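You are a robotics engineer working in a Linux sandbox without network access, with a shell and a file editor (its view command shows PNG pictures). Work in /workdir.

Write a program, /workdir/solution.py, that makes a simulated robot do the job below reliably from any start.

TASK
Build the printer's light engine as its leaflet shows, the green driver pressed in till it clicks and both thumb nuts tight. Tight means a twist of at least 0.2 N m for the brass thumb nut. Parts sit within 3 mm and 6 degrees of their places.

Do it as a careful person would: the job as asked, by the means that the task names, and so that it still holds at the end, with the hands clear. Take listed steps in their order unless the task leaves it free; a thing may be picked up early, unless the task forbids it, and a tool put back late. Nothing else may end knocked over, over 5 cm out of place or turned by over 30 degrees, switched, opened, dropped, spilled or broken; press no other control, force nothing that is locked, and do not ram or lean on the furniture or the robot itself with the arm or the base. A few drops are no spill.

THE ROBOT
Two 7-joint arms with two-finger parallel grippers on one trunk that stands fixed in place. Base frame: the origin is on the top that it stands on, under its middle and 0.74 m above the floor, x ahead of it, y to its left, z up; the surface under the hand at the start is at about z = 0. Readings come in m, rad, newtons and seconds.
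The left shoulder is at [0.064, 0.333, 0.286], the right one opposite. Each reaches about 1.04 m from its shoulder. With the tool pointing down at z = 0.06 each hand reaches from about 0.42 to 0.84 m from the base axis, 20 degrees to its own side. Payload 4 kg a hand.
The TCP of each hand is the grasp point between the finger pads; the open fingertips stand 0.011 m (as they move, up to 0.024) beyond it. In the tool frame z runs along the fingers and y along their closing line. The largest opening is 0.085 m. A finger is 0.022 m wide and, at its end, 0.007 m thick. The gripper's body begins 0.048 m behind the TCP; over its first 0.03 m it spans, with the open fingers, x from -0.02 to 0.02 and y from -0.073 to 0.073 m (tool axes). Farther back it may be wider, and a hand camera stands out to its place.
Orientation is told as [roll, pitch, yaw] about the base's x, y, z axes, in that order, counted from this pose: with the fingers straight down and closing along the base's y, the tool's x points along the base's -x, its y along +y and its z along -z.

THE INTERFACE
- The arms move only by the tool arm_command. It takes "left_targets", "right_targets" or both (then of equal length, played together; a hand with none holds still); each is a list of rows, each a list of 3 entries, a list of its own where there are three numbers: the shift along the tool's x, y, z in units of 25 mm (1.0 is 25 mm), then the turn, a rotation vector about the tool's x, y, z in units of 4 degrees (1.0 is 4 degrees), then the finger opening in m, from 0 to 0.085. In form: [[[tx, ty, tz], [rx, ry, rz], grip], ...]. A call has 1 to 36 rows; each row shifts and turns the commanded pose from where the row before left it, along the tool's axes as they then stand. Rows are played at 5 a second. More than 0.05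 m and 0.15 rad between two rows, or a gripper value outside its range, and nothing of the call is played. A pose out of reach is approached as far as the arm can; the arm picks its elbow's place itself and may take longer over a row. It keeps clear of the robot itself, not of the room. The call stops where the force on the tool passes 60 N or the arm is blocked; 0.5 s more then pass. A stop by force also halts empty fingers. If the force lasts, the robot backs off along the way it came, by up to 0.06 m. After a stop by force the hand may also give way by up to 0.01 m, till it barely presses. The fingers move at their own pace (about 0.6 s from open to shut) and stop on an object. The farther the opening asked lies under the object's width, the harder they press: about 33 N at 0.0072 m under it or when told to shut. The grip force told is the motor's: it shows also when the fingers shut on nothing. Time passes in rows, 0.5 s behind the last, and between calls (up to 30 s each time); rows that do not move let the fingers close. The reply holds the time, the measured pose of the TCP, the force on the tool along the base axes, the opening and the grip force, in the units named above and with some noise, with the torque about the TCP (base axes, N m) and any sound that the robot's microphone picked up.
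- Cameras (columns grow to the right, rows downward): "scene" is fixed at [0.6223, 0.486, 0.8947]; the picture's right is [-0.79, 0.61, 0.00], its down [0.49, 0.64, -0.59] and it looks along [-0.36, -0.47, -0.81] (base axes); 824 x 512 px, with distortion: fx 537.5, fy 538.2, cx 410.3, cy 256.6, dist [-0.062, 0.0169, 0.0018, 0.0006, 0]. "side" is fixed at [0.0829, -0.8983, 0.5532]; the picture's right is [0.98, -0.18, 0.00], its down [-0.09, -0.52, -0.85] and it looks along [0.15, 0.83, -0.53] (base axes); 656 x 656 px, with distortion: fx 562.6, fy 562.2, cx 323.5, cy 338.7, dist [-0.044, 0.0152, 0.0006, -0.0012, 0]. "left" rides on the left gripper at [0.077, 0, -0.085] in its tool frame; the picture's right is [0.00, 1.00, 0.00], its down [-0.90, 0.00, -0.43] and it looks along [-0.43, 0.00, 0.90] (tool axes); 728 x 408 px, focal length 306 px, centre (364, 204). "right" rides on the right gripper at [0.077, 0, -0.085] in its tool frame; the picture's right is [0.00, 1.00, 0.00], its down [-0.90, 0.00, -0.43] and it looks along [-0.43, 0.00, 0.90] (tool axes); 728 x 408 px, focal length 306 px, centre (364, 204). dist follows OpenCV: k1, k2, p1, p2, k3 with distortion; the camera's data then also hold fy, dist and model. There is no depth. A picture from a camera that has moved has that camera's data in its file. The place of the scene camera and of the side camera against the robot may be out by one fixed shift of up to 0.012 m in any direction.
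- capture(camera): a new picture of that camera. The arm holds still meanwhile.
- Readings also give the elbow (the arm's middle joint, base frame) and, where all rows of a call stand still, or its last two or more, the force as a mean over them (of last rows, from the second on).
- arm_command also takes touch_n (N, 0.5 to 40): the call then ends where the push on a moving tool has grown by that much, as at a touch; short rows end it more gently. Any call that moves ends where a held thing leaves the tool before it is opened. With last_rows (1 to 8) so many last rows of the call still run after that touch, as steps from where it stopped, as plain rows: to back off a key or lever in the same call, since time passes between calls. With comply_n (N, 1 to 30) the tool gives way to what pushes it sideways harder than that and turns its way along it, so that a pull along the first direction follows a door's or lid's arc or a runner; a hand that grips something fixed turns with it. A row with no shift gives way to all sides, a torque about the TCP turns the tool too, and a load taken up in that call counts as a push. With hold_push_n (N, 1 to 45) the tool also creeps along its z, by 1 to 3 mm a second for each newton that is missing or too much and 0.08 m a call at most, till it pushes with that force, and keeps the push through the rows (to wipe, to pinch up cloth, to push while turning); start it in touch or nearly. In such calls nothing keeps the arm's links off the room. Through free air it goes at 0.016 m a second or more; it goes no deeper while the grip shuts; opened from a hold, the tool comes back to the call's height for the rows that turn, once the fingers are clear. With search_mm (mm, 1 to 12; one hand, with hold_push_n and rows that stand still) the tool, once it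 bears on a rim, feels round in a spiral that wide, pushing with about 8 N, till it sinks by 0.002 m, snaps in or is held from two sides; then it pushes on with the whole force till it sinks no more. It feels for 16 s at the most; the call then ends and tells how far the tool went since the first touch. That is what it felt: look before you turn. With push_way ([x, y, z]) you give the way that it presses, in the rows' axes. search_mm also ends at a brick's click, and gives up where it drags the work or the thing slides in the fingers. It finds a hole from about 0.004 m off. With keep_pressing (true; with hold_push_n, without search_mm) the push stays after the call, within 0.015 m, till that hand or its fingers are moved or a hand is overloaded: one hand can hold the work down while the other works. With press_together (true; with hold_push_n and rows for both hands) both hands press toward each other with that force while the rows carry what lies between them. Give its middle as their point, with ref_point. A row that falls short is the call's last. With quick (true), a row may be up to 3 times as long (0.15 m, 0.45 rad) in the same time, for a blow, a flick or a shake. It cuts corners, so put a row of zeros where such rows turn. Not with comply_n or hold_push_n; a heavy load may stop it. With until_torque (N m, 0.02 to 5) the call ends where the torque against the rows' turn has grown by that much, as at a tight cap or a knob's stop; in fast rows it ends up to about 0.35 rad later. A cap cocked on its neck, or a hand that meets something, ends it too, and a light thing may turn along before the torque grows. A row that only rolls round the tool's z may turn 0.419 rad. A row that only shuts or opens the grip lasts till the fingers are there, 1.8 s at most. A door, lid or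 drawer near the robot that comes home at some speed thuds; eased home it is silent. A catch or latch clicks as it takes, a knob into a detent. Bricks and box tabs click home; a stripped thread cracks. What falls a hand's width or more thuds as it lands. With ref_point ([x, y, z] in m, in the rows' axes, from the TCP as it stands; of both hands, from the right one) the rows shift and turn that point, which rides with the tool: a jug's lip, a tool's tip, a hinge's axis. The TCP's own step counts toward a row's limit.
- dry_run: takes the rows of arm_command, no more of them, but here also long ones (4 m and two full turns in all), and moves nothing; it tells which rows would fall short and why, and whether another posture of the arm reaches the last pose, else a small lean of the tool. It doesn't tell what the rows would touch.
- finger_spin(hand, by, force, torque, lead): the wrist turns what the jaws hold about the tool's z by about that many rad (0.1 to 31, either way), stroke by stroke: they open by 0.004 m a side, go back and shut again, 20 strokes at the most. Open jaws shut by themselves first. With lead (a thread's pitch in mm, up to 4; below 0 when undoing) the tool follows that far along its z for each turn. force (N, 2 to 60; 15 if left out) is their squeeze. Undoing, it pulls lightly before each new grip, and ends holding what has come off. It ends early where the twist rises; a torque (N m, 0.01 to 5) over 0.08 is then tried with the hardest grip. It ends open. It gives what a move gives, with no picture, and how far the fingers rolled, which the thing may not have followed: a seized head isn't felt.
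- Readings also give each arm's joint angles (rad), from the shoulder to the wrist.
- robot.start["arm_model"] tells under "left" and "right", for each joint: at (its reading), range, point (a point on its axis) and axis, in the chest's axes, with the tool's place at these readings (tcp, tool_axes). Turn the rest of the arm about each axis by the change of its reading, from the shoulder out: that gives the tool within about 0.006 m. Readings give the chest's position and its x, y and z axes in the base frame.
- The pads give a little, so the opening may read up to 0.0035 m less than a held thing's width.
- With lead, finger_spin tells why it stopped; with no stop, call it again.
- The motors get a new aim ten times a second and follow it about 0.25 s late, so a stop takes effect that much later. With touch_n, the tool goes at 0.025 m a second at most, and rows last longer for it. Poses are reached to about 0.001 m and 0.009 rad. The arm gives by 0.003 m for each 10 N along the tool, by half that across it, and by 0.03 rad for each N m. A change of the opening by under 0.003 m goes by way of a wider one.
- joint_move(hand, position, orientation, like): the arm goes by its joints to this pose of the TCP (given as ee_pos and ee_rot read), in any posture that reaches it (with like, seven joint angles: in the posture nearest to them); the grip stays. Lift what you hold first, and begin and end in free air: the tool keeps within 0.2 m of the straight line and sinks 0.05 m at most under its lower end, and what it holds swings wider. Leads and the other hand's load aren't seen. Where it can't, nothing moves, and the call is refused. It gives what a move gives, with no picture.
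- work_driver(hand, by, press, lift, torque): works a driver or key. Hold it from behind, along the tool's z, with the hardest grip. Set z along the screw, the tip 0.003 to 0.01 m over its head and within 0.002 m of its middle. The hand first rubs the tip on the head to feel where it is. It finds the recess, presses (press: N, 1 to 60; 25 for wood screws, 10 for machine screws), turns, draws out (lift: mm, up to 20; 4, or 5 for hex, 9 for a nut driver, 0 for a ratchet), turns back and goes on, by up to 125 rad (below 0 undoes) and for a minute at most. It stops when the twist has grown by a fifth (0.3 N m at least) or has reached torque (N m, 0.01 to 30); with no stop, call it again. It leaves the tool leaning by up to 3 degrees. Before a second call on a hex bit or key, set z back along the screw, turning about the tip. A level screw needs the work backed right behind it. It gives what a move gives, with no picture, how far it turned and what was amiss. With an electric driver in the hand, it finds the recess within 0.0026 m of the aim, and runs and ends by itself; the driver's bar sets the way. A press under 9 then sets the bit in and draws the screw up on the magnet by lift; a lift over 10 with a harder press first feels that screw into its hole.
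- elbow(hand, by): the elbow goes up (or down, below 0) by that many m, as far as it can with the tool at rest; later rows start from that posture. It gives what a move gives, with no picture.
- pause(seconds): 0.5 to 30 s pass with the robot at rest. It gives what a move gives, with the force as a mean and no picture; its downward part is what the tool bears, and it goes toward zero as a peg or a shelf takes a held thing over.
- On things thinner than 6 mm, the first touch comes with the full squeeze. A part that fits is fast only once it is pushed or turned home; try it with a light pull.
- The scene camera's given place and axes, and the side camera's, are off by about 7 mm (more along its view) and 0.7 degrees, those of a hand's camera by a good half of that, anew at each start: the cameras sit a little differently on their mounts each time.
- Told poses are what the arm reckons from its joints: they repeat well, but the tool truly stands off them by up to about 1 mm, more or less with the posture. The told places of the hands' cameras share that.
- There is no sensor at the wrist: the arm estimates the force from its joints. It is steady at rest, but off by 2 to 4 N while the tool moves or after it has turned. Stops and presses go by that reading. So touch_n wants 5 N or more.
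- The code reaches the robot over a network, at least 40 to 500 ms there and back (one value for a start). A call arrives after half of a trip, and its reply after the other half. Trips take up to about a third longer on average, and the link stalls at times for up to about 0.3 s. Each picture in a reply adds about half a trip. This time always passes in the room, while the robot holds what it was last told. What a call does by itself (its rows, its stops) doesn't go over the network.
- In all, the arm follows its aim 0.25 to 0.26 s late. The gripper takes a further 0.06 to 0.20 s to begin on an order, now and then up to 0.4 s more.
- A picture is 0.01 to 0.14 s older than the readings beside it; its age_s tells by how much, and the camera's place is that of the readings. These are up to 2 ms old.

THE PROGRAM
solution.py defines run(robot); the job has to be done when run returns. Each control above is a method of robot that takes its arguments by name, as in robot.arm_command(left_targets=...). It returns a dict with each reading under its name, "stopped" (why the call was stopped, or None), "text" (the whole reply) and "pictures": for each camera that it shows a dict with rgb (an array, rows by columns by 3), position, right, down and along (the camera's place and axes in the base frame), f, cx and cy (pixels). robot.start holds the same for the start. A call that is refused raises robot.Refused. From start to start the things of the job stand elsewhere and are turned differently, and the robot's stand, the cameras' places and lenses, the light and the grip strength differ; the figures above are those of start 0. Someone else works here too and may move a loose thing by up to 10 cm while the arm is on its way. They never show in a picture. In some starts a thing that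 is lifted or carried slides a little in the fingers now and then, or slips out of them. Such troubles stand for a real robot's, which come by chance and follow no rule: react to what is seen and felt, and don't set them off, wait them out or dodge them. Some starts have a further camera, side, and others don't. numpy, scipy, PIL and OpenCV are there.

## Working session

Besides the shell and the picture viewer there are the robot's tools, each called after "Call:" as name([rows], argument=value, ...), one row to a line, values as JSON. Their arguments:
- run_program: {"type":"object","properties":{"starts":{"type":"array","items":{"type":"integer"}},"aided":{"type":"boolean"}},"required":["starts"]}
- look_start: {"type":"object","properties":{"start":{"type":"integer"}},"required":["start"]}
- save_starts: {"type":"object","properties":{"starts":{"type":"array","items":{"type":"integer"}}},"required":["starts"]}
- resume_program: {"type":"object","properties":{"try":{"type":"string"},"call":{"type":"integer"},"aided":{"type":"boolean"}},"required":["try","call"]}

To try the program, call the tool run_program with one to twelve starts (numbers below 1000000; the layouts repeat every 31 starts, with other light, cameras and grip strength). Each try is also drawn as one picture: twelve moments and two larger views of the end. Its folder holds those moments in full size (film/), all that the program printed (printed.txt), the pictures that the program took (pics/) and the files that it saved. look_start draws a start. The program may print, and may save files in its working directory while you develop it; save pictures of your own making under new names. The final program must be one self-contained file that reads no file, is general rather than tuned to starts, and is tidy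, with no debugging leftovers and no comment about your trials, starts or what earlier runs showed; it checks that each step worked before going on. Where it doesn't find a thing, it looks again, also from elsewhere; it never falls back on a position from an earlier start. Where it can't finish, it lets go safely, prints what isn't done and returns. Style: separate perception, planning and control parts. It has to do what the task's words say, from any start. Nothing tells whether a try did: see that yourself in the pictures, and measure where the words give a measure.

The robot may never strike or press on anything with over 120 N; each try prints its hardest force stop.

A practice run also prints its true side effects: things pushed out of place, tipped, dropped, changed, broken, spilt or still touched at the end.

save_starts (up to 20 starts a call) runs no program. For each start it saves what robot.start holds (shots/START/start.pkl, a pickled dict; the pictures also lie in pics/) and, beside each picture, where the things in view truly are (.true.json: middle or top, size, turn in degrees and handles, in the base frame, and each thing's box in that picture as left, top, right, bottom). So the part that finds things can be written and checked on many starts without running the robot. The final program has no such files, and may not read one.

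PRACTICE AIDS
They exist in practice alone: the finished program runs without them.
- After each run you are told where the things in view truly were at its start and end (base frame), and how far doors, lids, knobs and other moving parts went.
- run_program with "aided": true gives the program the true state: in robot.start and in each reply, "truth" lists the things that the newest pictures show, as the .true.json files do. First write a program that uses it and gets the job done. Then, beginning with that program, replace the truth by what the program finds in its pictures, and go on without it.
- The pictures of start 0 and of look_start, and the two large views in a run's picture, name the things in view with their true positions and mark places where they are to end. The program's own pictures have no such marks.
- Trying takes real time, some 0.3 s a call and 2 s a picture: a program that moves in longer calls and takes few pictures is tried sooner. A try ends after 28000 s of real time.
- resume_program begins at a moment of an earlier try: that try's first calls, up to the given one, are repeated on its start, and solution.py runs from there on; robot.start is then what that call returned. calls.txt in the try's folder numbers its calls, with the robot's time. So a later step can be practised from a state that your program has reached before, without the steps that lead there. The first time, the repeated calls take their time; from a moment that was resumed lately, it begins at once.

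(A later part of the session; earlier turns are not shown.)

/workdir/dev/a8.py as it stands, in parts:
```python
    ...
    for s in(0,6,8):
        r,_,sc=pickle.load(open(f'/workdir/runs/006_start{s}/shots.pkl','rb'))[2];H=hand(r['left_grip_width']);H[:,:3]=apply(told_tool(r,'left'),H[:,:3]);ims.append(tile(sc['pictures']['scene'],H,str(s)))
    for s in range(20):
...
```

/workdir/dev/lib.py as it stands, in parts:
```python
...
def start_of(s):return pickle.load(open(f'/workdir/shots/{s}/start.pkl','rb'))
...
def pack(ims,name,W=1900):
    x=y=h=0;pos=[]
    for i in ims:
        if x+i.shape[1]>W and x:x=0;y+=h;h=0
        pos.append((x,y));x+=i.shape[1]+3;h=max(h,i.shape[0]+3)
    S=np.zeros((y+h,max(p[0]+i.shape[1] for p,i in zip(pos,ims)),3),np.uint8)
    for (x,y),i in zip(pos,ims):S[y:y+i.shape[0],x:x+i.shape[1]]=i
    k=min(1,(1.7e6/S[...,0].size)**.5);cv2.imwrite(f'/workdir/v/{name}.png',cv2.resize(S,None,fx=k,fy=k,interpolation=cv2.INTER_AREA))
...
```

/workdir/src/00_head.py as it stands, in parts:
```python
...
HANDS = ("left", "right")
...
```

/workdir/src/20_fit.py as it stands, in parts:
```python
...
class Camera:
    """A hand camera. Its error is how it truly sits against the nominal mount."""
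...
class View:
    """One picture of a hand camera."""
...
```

View /workdir/v/a.png

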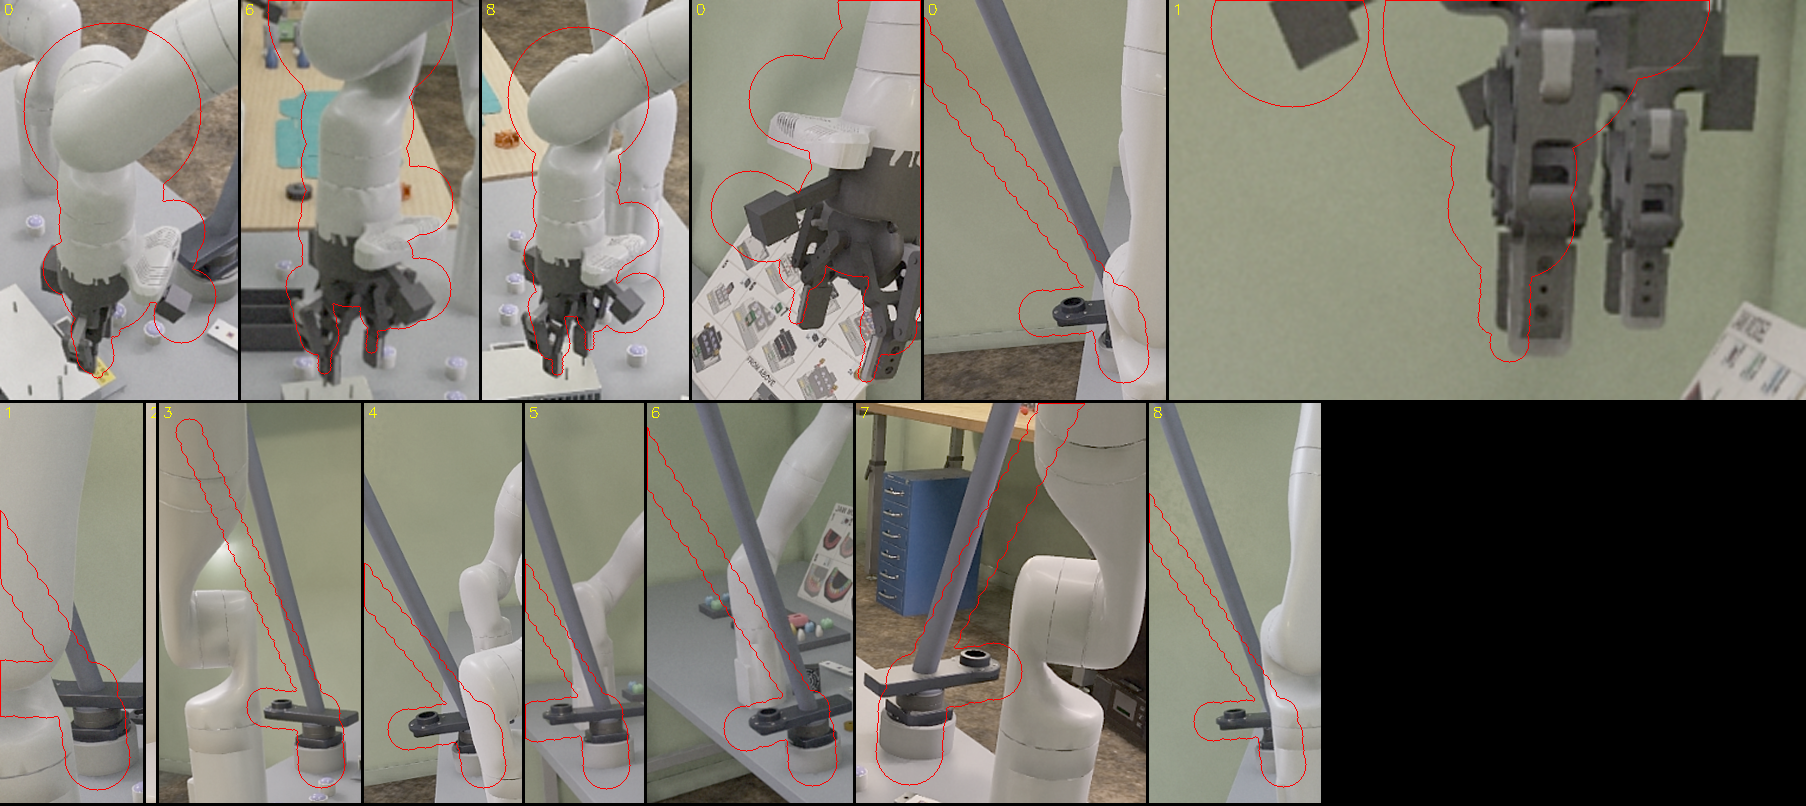

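```bash
cd /workdir && cat > src/22_table.py <<'EOF'

def tint(colours):
    """Red and blue against green, on a scale that doesn't change with the brightness."""
    logs = np.log(colours + 8)
    return logs[..., ::2] - logs[..., 1:2]


def plain_patches(view):
    """The wide patches of the picture that hold no edge, each with its tint."""
    logs = np.log(cv2.GaussianBlur(view.image, (0, 0), 1.2) + 20)
    slope = np.hypot(cv2.Sobel(logs, -1, 1, 0), cv2.Sobel(logs, -1, 0, 1)).max(axis=2) / 8
    plain = cv2.morphologyEx(np.uint8(slope < 0.012), cv2.MORPH_OPEN, np.ones((5, 5)))
    _, labels, measures, _ = cv2.connectedComponentsWithStats(plain, connectivity=4)
    patches = [labels == i for i in np.flatnonzero(measures[:, cv2.CC_STAT_AREA] > 1500) if i]
    return [(patch, np.median(tint(view.image[patch][::7]), axis=0)) for patch in patches]
EOF
cat > dev/a9.py <<'EOF'
from lib import *
ims=[]
for s in (2,3,5,7,9,11,13,17):
    st=start_of(s)
    for h in HANDS:
        v=View(Camera(st,h),st['pictures'][h],.085);im=v.rgb[...,::-1].copy();rs=np.random.RandomState(1)
        P=sorted(plain_patches(v),key=lambda p:-p[0].sum())
        for p,t in P:im[p]=im[p]*.6+rs.randint(0,255,3)*.4
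        for p,t in P:
            y,x=np.unravel_index(cv2.distanceTransform(np.pad(np.uint8(p),1),2,3).argmax(),np.add(p.shape,2));cv2.putText(im,'%d,%d'%tuple(t*100),(x-30,y),0,.7,(255,255,255),2)
        ims.append(im)
pack(ims,'a',3000)
EOF
cd dev; time python3 a9.py
```

```text
real	0m1.276s
user	0m1.404s
sys	0m0.096s
```

View /workdir/v/a.png

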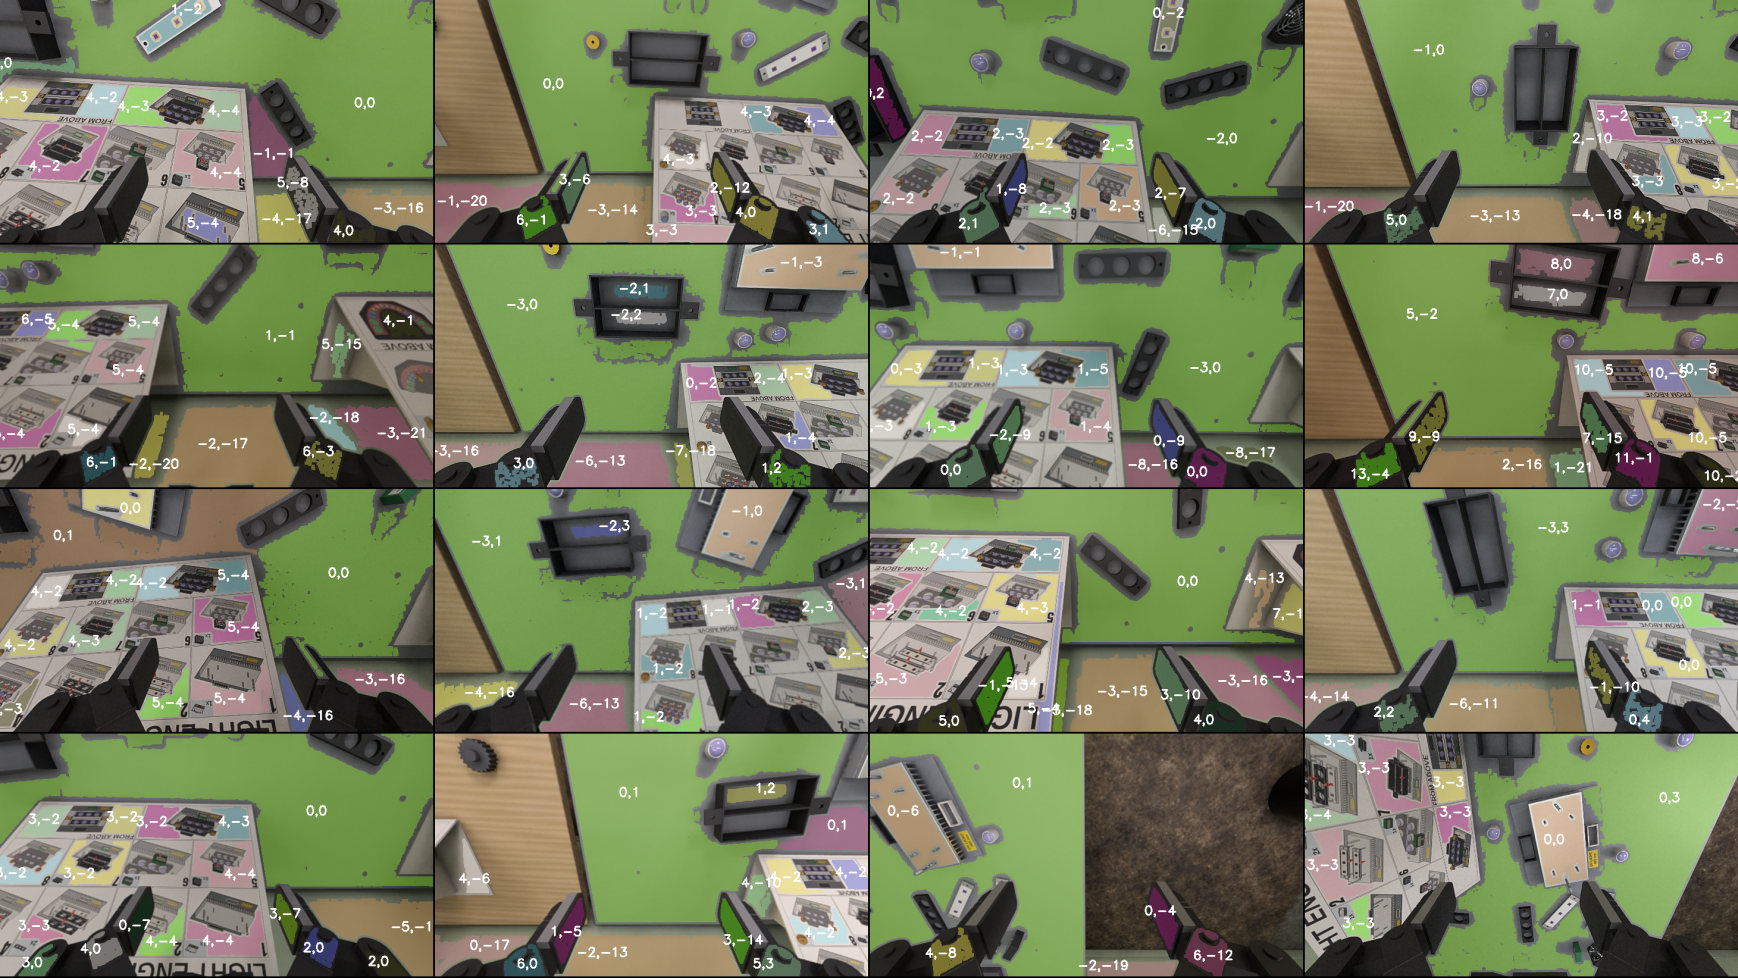

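```bash
cd /workdir && ls -la . src dev runs && wc -l src/* && cat src/00_head.py src/10_shape.py src/15_things.py
```

```text
.:
total 60
drwxr-xr-x  9 agent agent  4096 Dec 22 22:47 .
drwxr-xr-x 22 root  root   4096 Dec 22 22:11 ..
drwxr-xr-x  2 agent agent  4096 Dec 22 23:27 dev
drwxr-xr-x  2 agent agent  4096 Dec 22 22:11 pics
drwxr-xr-x 16 agent agent  4096 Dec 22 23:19 runs
drwxr-xr-x 22 agent agent  4096 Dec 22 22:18 shots
-rw-r--r--  1 agent agent 24244 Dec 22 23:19 solution.py
drwxr-xr-x  2 agent agent  4096 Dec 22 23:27 src
drwxr-xr-x  3 agent agent  4096 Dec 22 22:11 start0
drwxr-xr-x  2 agent agent  4096 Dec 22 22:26 v

dev:
total 124
drwxr-xr-x 2 agent agent 4096 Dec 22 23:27 .
drwxr-xr-x 9 agent agent 4096 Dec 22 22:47 ..
-rw-r--r-- 1 agent agent  933 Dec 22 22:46 a1.py
-rw-r--r-- 1 agent agent  383 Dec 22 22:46 a2.py
-rw-r--r-- 1 agent agent  356 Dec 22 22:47 a3.py
-rw-r--r-- 1 agent agent  809 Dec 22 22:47 a4.py
-rw-r--r-- 1 agent agent  812 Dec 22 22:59 a5.py
-rw-r--r-- 1 agent agent 1700 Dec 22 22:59 a6.py
-rw-r--r-- 1 agent agent  581 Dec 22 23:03 a7.py
-rw-r--r-- 1 agent agent 2179 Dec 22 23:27 a8.py
-rw-r--r-- 1 agent agent  561 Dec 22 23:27 a9.py
-rw-r--r-- 1 agent agent 2213 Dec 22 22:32 ba0.py
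-rw-r--r-- 1 agent agent 1506 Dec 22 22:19 base0.py
-rw-r--r-- 1 agent agent  624 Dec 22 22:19 cams.py
-rw-r--r-- 1 agent agent 4443 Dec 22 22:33 core0.py
-rw-r--r-- 1 agent agent 1995 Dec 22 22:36 dims.py
-rw-r--r-- 1 agent agent 3351 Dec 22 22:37 dims2.py
-rw-r--r-- 1 agent agent 1867 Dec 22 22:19 layouts.py
-rw-r--r-- 1 agent agent 3723 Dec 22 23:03 lib.py
-rw-r--r-- 1 agent agent 1688 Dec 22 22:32 load0.py
-rw-r--r-- 1 agent agent  698 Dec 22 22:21 sheet.py
-rw-r--r-- 1 agent agent  742 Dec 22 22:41 t_chain.py
-rw-r--r-- 1 agent agent 1465 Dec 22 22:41 x1.py
-rw-r--r-- 1 agent agent  892 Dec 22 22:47 x2.py
-rw-r--r-- 1 agent agent 1322 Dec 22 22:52 x3.py
-rw-r--r-- 1 agent agent  632 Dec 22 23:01 x4.py
-rw-r--r-- 1 agent agent  662 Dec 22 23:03 x5.py
-rw-r--r-- 1 agent agent  610 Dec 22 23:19 x6.py
-rw-r--r-- 1 agent agent 1863 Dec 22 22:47 x_base.py
-rw-r--r-- 1 agent agent 2586 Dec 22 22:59 x_vis.py

runs:
total 64
drwxr-xr-x 16 agent agent 4096 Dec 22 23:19 .
drwxr-xr-x  9 agent agent 4096 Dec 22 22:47 ..
drwxr-xr-x  4 agent agent 4096 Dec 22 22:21 003_start0
drwxr-xr-x  4 agent agent 4096 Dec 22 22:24 004_start0
drwxr-xr-x  4 agent agent 4096 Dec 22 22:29 005_start0
drwxr-xr-x  4 agent agent 4096 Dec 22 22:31 006_start0
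drwxr-xr-x  4 agent agent 4096 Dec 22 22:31 006_start6
drwxr-xr-x  4 agent agent 4096 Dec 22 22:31 006_start8
drwxr-xr-x  4 agent agent 4096 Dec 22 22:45 007_start0
drwxr-xr-x  4 agent agent 4096 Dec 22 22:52 008_start0
drwxr-xr-x  4 agent agent 4096 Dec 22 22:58 009_start0
drwxr-xr-x  4 agent agent 4096 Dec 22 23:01 010_start0
drwxr-xr-x  4 agent agent 4096 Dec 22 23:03 011_start0
drwxr-xr-x  4 agent agent 4096 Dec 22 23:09 012_start0
drwxr-xr-x  4 agent agent 4096 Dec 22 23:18 013_start0
drwxr-xr-x  4 agent agent 4096 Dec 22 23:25 014_start0

src:
total 40
drwxr-xr-x 2 agent agent 4096 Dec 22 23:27 .
drwxr-xr-x 9 agent agent 4096 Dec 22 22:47 ..
-rw-r--r-- 1 agent agent 2050 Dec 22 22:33 00_head.py
-rw-r--r-- 1 agent agent 5075 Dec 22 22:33 10_shape.py
-rw-r--r-- 1 agent agent 3126 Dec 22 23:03 15_things.py
-rw-r--r-- 1 agent agent 5921 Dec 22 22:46 20_fit.py
-rw-r--r-- 1 agent agent  807 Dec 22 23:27 22_table.py
-rw-r--r-- 1 agent agent 3013 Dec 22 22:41 30_chain.py
   80 src/00_head.py
  107 src/10_shape.py
   81 src/15_things.py
  121 src/20_fit.py
   15 src/22_table.py
   59 src/30_chain.py
  463 total
"""Builds the printer's light engine as its leaflet shows.

The file has five parts: geometry, shapes, perception, planning and control.
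Lengths are in m, angles in rad, and poses are 4 x 4 matrices in the base frame.
"""
import itertools

import cv2
import numpy as np
from scipy import ndimage
from scipy.spatial.transform import Rotation

MM = 0.001
DEG = np.pi / 180
HANDS = ("left", "right")


# =============================================================================
# GEOMETRY
# =============================================================================

def pose(x=0.0, y=0.0, z=0.0, yaw=0.0):
    c, s = np.cos(yaw), np.sin(yaw)
    return np.array([[c, -s, 0, x], [s, c, 0, y], [0, 0, 1, z], [0, 0, 0, 1.0]])


def twist(shift=(0, 0, 0), turn=(0, 0, 0)):
    """The pose made of a shift and a rotation vector."""
    frame = np.eye(4)
    frame[:3, :3] = cv2.Rodrigues(np.array(turn, float))[0]
    frame[:3, 3] = shift
    return frame


def inverse(frame):
    back = np.eye(4)
    back[:3, :3] = frame[:3, :3].T
    back[:3, 3] = -frame[:3, :3].T @ frame[:3, 3]
    return back


def apply(frame, points):
    return np.asarray(points, float) @ frame[:3, :3].T + frame[:3, 3]


def raised(frame, height):
    return pose(z=height) @ frame


def heading(frame):
    return np.arctan2(frame[1, 0], frame[0, 0])


def turn_of(frame):
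    return Rotation.from_matrix(frame[:3, :3]).as_rotvec()


def apart(first, second):
    """The distance and the angle between two poses."""
    between = inverse(first) @ second
    return np.linalg.norm(between[:3, 3]), np.linalg.norm(turn_of(between))


def wrap(angle, period=2 * np.pi):
    return (angle + period / 2) % period - period / 2


def unit(vectors):
    return vectors / np.maximum(np.linalg.norm(vectors, axis=-1, keepdims=True), 1e-12)


TOOL_DOWN = np.diag([-1.0, 1.0, -1.0, 1.0])


def told_tool(reading, hand):
    frame = twist(reading[hand + "_ee_pos"])
    frame[:3, :3] = Rotation.from_euler("xyz", reading[hand + "_ee_rot"]).as_matrix()
    return frame @ TOOL_DOWN


# =============================================================================
# SHAPES
# =============================================================================

class Shape:
    """A rigid thing as boxes and upright cylinders, with the edges that a camera sees of it.

    The building methods take millimetres.
    """

    def __init__(self, spacing=2.5):
        self.spacing = spacing
        self.points = np.zeros((0, 3))
        self.tangents = np.zeros((0, 3))
        self.boxes = []
        self.cylinders = []

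    def _add(self, points, tangents):
        self.points = np.vstack([self.points, points * MM])
        self.tangents = np.vstack([self.tangents, unit(tangents)])
        return self

    def line(self, start, end):
        start, span = np.array(start, float), np.subtract(end, start)
        count = max(1, int(np.linalg.norm(span) / self.spacing))
        along = (np.arange(count)[:, None] + 0.75) / (count + 0.5)
        return self._add(start + along * span, np.tile(span, (count, 1)))

    def rectangle(self, x, y, z, length, width):
        corners = [(x + i * length / 2, y + j * width / 2, z)
                   for i, j in ((1, 1), (-1, 1), (-1, -1), (1, -1))]
        for start, end in zip(corners, corners[1:] + corners[:1]):
            self.line(start, end)
        return self

    def circle(self, x, y, z, diameter):
        count = max(12, int(1.5 * np.pi * diameter / self.spacing))
        angles = np.arange(count) * 2 * np.pi / count
        c, s = np.cos(angles), np.sin(angles)
        return self._add(np.c_[x + diameter / 2 * c, y + diameter / 2 * s, z + 0 * c],
                         np.c_[-s, c, 0 * c])

    def solid(self, x, y, bottom, top, length, width):
        """A box that hides what is behind it, but whose edges aren't used."""
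        self.boxes.append(np.array([[x - length / 2, y - width / 2, bottom],
                                    [x + length / 2, y + width / 2, top]]) * MM)
        return self

    def cage(self, x, y, bottom, top, length, width):
        """The twelve edges of a box."""
        for i, j in itertools.product((-0.5, 0.5), repeat=2):
            self.line((x + i * length, y + j * width, bottom), (x + i * length, y + j * width, top))
        return self.rectangle(x, y, bottom, length, width).rectangle(x, y, top, length, width)

    def box(self, *measures):
        return self.solid(*measures).cage(*measures)

    def walls(self, x, y, bottom, top, length, width, wall):
        """Four walls round an open well."""
        for side in (-0.5, 0.5):
            self.solid(x + side * (length - wall), y, bottom, top, wall, width)
            self.solid(x, y + side * (width - wall), bottom, top, length, wall)
        return self.cage(x, y, bottom, top, length, width)

    def cylinder(self, x, y, bottom, top, diameter):
        self.cylinders.append(np.array([x, y, bottom, top, diameter / 2]) * MM)
        return self

    def edges(self, eye):
        """Points and tangents of all edges, with the cylinders' outlines as seen from the eye."""
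        points, tangents = [self.points], [self.tangents]
        for x, y, bottom, top, radius in self.cylinders:
            distance = np.hypot(eye[0] - x, eye[1] - y)
            if distance < 1.5 * radius:
                continue
            heights = np.arange(bottom + 1.5 * MM, top - MM, self.spacing * MM)
            for side in (-1, 1):
                angle = np.arctan2(eye[1] - y, eye[0] - x) + side * np.arccos(radius / distance)
                points.append(np.c_[0 * heights + x + radius * np.cos(angle),
                                    0 * heights + y + radius * np.sin(angle), heights])
                tangents.append(np.tile([0.0, 0.0, 1.0], (len(heights), 1)))
        return np.vstack(points), np.vstack(tangents)

    def hides(self, points, eye, margin):
        """Which points the solids, grown by the margin, hide from the eye."""
        rays = eye - points
        rays[np.abs(rays) < 1e-9] = 1e-9
        hidden = np.zeros(len(points), bool)
        for low, high in self.boxes:
            first, second = (low - margin - points) / rays, (high + margin - points) / rays
            enter = np.minimum(first, second).max(axis=1)
            leave = np.maximum(first, second).min(axis=1)
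            hidden |= np.maximum(enter, 0) < np.minimum(leave, 1)
        for x, y, bottom, top, radius in self.cylinders:
            offset = points[:, :2] - (x, y)
            square = (rays[:, :2] ** 2).sum(axis=1)
            nearest = -(offset * rays[:, :2]).sum(axis=1) / square
            half = np.sqrt(np.maximum(
                nearest ** 2 - ((offset ** 2).sum(axis=1) - (radius + margin) ** 2) / square, 0))
            first = (bottom - margin - points[:, 2]) / rays[:, 2]
            second = (top + margin - points[:, 2]) / rays[:, 2]
            enter = np.maximum(nearest - half, np.minimum(first, second))
            leave = np.minimum(nearest + half, np.maximum(first, second))
            hidden |= np.maximum(enter, 0) < np.minimum(leave, 1)
        return hidden



def fingertip(width):
    """How far the fingertips stand beyond the TCP at this opening."""
    return np.sqrt(0.0575 ** 2 - (width / 2 - 0.0057) ** 2) - 0.033


def finger_shape(width):
    shape, tip, half = Shape(), fingertip(width) / MM, width / 2 / MM
    for side in (-1, 1):
        shape.solid(0, side * (half + 3.7), tip - 37.5, tip, 22, 7.4)
        shape.solid(0, side * (half + 11), tip - 45, tip - 3, 15, 9)
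        shape.solid(0, side * (half + 9), tip - 70, tip - 36, 30, 18)
        shape.solid(0, side * (half + 28), tip - 70, tip - 42, 30, 30)
    return shape.solid(0, 0, -80, -36, 40, 146)


def sink_shape():
    shape = Shape()
    shape.solid(0, 0, 0, 6, 220, 194).rectangle(0, 0, 6, 220.1, 194)
    shape.solid(0, 0, 0, 34, 215.1, 109.7).rectangle(0, 0, 34, 215.1, 109.7)
    for side in (-1, 1):
        shape.cylinder(side * 64, 28, 34, 53, 5).cylinder(side * 64, -28, 34, 53, 5)
        shape.cylinder(side * 94, 0, 34, 88, 6)
    shape.walls(0, -78, 6, 18, 52.8, 24.8, 1.5).rectangle(0, -78, 16.7, 46.6, 18.6)
    shape.walls(0, 79.4, 6, 16.8, 67.9, 32.6, 1.5).rectangle(0, 79.4, 15.5, 62, 26.4)
    return shape.rectangle(-68, -78, 6.2, 50.2, 24.1)


def bar_shape():
    shape = Shape(2).box(0, 0, 0, 8.3, 142, 31.8).rectangle(0, 0, 8.5, 116.7, 28.2)
    for x in (-42, 0, 42):
        shape.rectangle(x, 0, 9.2, 10.2, 10.2)
    return shape.circle(-64, 0, 8.3, 6).circle(64, 0, 8.3, 6)


def holder_shape():
    shape = Shape(2).box(0, 0, 0, 10, 142, 36)
    for x in (-42, 0, 42):
        shape.circle(x, 0, 10, 28.65)
    return shape.circle(-64, 0, 10, 5.6).circle(64, 0, 10, 5.6)


def lens_shape():
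    shape = Shape(1.5).cylinder(0, 0, 2.9, 23.8, 28)
    return shape.circle(0, 0, 2.9, 28).circle(0, 0, 23.8, 28.1).circle(0, 0, 23.8, 24.9)


def fan_shape():
    return Shape(2).box(0, 0, 0.6, 60, 59.5, 24.7)


def driver_shape():
    shape = Shape(2).box(0, 0, 2, 41.1, 46, 18)
    for side in (-9, 9):
        label = [(-20.1, side, 16.9), (20.1, side, 16.9), (20.1, side, 37.1), (-20.1, side, 37.1)]
        for start, end in zip(label, label[1:] + label[:1]):
            shape.line(start, end)
    return shape


def hood_shape():
    shape = Shape(3).walls(0, 0, 0, 44.6, 154.3, 104.1, 2.7).solid(0, 0, 4.8, 44.8, 150, 3)
    shape.rectangle(0, 0, 44.6, 148.8, 98.6).rectangle(0, 0, 0.2, 148.8, 98.6)
    for side in (-1, 1):
        for z in (4.8, 44.8):
            shape.line((-72, side * 1.5, z), (72, side * 1.5, z))
        shape.solid(side * 92.5, 0, 38, 44.8, 31, 27.7).circle(side * 94, 0, 44.8, 7.4)
        for z in (38, 44.8):
            shape.line((side * 108, -13.85, z), (side * 108, 13.85, z))
            for y in (-13.85, 13.85):
                shape.line((side * 78, y, z), (side * 108, y, z))
    return shape


def nut_shape():
    shape = Shape(1.5).cylinder(0, 0, 4.5, 15.2, 26.5)
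    return shape.circle(0, 0, 4.5, 26.5).circle(0, 0, 15.2, 26.5).circle(0, 0, 15.2, 5.9)


SHAPES = dict(sink=sink_shape(), bar=bar_shape(), holder=holder_shape(), lens=lens_shape(), hood=hood_shape(), nut=nut_shape(),
              fan=fan_shape(), driver=driver_shape())
```

```bash
cd /workdir && cat src/20_fit.py src/22_table.py src/30_chain.py
```

```text
# =============================================================================
# PERCEPTION
# =============================================================================

MOUNT = twist((0.077, 0, -0.085), (0, -25.47 * DEG, 0)) @ pose(yaw=90 * DEG)


class Camera:
    """A hand camera. Its error is how it truly sits against the nominal mount."""

    def __init__(self, start, hand):
        self.hand = hand
        self.error = np.eye(4)
        self.offset = start["pictures"][hand]["position"] - (told_tool(start, hand) @ MOUNT)[:3, 3]


class View:
    """One picture of a hand camera."""

    def __init__(self, camera, picture, width):
        self.camera = camera
        self.rgb = picture["rgb"]
        self.image = cv2.GaussianBlur(self.rgb.astype(np.float32), (0, 0), 0.6)
        self.size = np.array(self.rgb.shape[1::-1])
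        self.focal = picture["f"]
        self.centre = np.array([picture["cx"], picture["cy"]]) - 0.5
        axes = np.transpose([picture["right"], picture["down"], picture["along"]])
        self.told = twist(picture["position"] - camera.offset, turn_of(axes))
        self.tool = self.told @ inverse(MOUNT)
        self.fingers = finger_shape(width)

    @property
    def pose(self):
        return self.told @ self.camera.error

    def pixels(self, points):
        """Where points, given in the camera's axes, lie in the picture."""
        return points[..., :2] / np.maximum(points[..., 2:], MM) * self.focal + self.centre

    def sample(self, pixels):
        pixels = pixels.astype(np.float32)
        return cv2.remap(self.image, pixels[..., 0], pixels[..., 1], cv2.INTER_LINEAR,
                         borderMode=cv2.BORDER_REPLICATE)


class Trace:
    """The edges of one thing as one view should show them, and the picture's edges near them."""

    def __init__(self, view, shape, place, hiders, reach):
        seen = inverse(view.pose) @ place
        eye = inverse(seen)[:3, 3]
        points, tangents = shape.edges(eye)
        free = ~shape.hides(points, eye, -0.15 * MM)
        pixels = view.pixels(apply(seen, points))
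        shown = free & (pixels > 4).all(axis=1) & (pixels < view.size - 5).all(axis=1)
        shown &= apply(seen, points)[:, 2] > 0.02
        for other, where in [(view.fingers, view.tool)] + hiders:
            into = inverse(where) @ place
            shown[shown] = ~other.hides(apply(into, points[shown]), apply(into, eye), 1.2 * MM)
        self.share = shown.sum() / max(free.sum(), 1)
        self.points, self.pixels = points[shown], pixels[shown]
        ahead = view.pixels(apply(seen, self.points + tangents[shown] * shape.spacing * MM))
        along = unit(ahead - self.pixels)
        self.length = np.minimum(np.linalg.norm(ahead - self.pixels, axis=1) / 3, 1)
        self.across = along[:, ::-1] * (-1, 1)
        self.offset, self.strength = self._nearest_edges(view, along, reach)
        placed = apply(seen, self.points)
        slope = np.c_[self.across, -(self.across * placed[:, :2]).sum(axis=1) / placed[:, 2]]
        slope = slope * view.focal / placed[:, 2:] @ view.pose[:3, :3].T
        self.gradient = (slope[:, :, None] * np.c_[self.points, np.ones(len(slope))][:, None]).reshape(-1, 12)

    def _nearest_edges(self, view, along, reach):
        if not len(along):
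            return np.zeros(0), np.zeros(0)
        steps = np.arange(-reach - 1, reach + 1.01, 0.5)
        line = self.pixels[:, None] + steps[:, None] * self.across[:, None]
        profile = sum(view.sample(line + k * along[:, None]) for k in (-1, 0, 1)) / 3
        contrast, steps = np.sqrt(((profile[:, 2:] - profile[:, :-2]) ** 2).mean(axis=2)), steps[2:-2]
        before, here, after = contrast[:, :-2], contrast[:, 1:-1], contrast[:, 2:]
        merit = (here >= before) * (here > after) * here / (here + 8) * np.exp(-(steps / reach) ** 2)
        best = np.arange(len(merit)), merit.argmax(axis=1)
        found = merit[best] > 0
        fine = 0.25 * (before - after)[best] / np.minimum((before - 2 * here + after)[best], -1e-6)
        return np.where(found, steps[best[1]] + fine, 0), found * np.clip((here[best] - 1.5) / 6, 0, 1)

    def support(self):
        """The length of edge that the picture confirms."""
        return (self.length * self.strength * np.exp(-(self.offset / 1.0) ** 2)).sum()


def align(sights_at, spread, reaches):
    """Finds the parameters at which the things' edges lie on the pictures' edges.

    sights_at(parameters) lists (view, shape, place, hiders). Each parameter is expected to be
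    zero, give or take its spread. The reaches tell how many pixels to search in each round.
    """
    spread = np.array(spread, float)
    scaled = np.zeros(len(spread))
    for reach in reaches:
        sights = sights_at(scaled * spread)
        traces = [Trace(*sight, reach) for sight in sights]
        nudged = [sights_at((scaled + 1e-5 * step) * spread) for step in np.eye(len(spread))]
        slopes = np.vstack([
            trace.gradient @ np.array([(other[i][2] - sight[2])[:3].ravel() for other in nudged]).T
            for i, (trace, sight) in enumerate(zip(traces, sights))]) * 1e5
        offsets = np.concatenate([trace.offset for trace in traces])
        trust = np.concatenate([4 * trace.length * trace.strength for trace in traces])
        change = np.zeros(len(spread))
        for _ in range(5):
            weights = trust / (1 + ((offsets - slopes @ change) / (0.25 * reach)) ** 2) ** 2
            change = np.linalg.solve(slopes.T @ (slopes * weights[:, None]) + np.eye(len(spread)),
                                     slopes.T @ (weights * offsets) - scaled)
        scaled += change
    return scaled * spread


def agreement(sights):
    """Which share of the edges that should show does show."""
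    traces = [Trace(*sight, 2) for sight in sights]
    return sum(trace.support() for trace in traces) / (sum(trace.length.sum() for trace in traces) + 2)

def tint(colours):
    """Red and blue against green, on a scale that doesn't change with the brightness."""
    logs = np.log(colours + 8)
    return logs[..., ::2] - logs[..., 1:2]


def plain_patches(view):
    """The wide patches of the picture that hold no edge, each with its tint."""
    logs = np.log(cv2.GaussianBlur(view.image, (0, 0), 1.2) + 20)
    slope = np.hypot(cv2.Sobel(logs, -1, 1, 0), cv2.Sobel(logs, -1, 0, 1)).max(axis=2) / 8
    plain = cv2.morphologyEx(np.uint8(slope < 0.012), cv2.MORPH_OPEN, np.ones((5, 5)))
    _, labels, measures, _ = cv2.connectedComponentsWithStats(plain, connectivity=4)
    patches = [labels == i for i in np.flatnonzero(measures[:, cv2.CC_STAT_AREA] > 1500) if i]
    return [(patch, np.median(tint(view.image[patch][::7]), axis=0)) for patch in patches]

# =============================================================================
# PLANNING
# =============================================================================

class Chain:
    """One arm's kinematics. Postures have the elbow up and the third joint at zero."""

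    def __init__(self, start, hand):
        model = start["arm_model"][hand]
        chest = twist(start["chest position"])
        chest[:3, :3] = np.transpose(start["chest axes"])
        self.limits = np.array(model["range"], float)
        self.points = apply(chest, model["point"])
        self.axes = unit(np.array(model["axis"]) @ chest[:3, :3].T)
        tool = twist(model["tcp"])
        tool[:3, :3] = Rotation.from_matrix(np.transpose(model["tool_axes"])).as_matrix()
        upright = self.links(-np.array(model["at"]))
        self.points = np.array([apply(link, point) for link, point in zip(upright, self.points)])
        self.axes = np.array([link[:3, :3] @ axis for link, axis in zip(upright, self.axes)])
        self.rest = upright[-1] @ chest @ tool
        self.shoulder = np.r_[self.points[0, :2], self.points[1, 2]]
        self.elbow = self.points[3]
        self.wrist = np.r_[self.points[4, :2], self.points[5, 2]]

    def links(self, joints):
        """How each link has moved from where it is with all joints at zero."""
        frames = [np.eye(4)]
        for point, axis, angle in zip(self.points, self.axes, joints):
            step = twist(turn=axis * angle)
            step[:3, 3] = point - step[:3, :3] @ point
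            frames.append(frames[-1] @ step)
        return frames[1:]

    def tool(self, joints):
        return self.links(joints)[-1] @ self.rest

    def posture(self, tool):
        """The joint angles that reach the pose with room to spare, or None."""
        x, y, z = apply(tool @ inverse(self.rest), self.wrist) - self.shoulder
        sideways = self.wrist[1] - self.shoulder[1]
        upper, fore = self.elbow[2] - self.shoulder[2], self.wrist[2] - self.elbow[2]
        out = np.sqrt(max(x * x + y * y - sideways ** 2, 0))
        cosine = (out ** 2 + z ** 2 - upper ** 2 - fore ** 2) / (2 * upper * fore)
        if abs(cosine) > 1 or out < 0.05:
            return None
        bend = np.arccos(cosine)
        lean = np.arctan2(out, z) - np.arctan2(fore * np.sin(bend), upper + fore * cosine)
        swing = np.arctan2(y, x) - np.arctan2(sideways, out)
        rest = inverse(pose(yaw=swing) @ twist(turn=(0, lean + bend, 0))) @ tool @ inverse(self.rest)
        angles = [swing, lean, 0, bend, np.arctan2(rest[1, 2], rest[0, 2]),
                  np.arccos(np.clip(rest[2, 2], -1, 1)), np.arctan2(rest[2, 1], -rest[2, 0])]
        joints = wrap(angles * np.sign(self.axes.sum(axis=1)))
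        inside = (joints > self.limits[:, 0] + SPARE_BELOW) & (joints < self.limits[:, 1] - SPARE_ABOVE)
        return joints if inside.all() else None


SPARE_BELOW = np.array([0.1, 0.05, 0, 0.3, 0.1, 0.05, 0.15])
SPARE_ABOVE = np.array([0.1, 0.05, 0, 0.04, 0.1, 0.05, 0.15])
```

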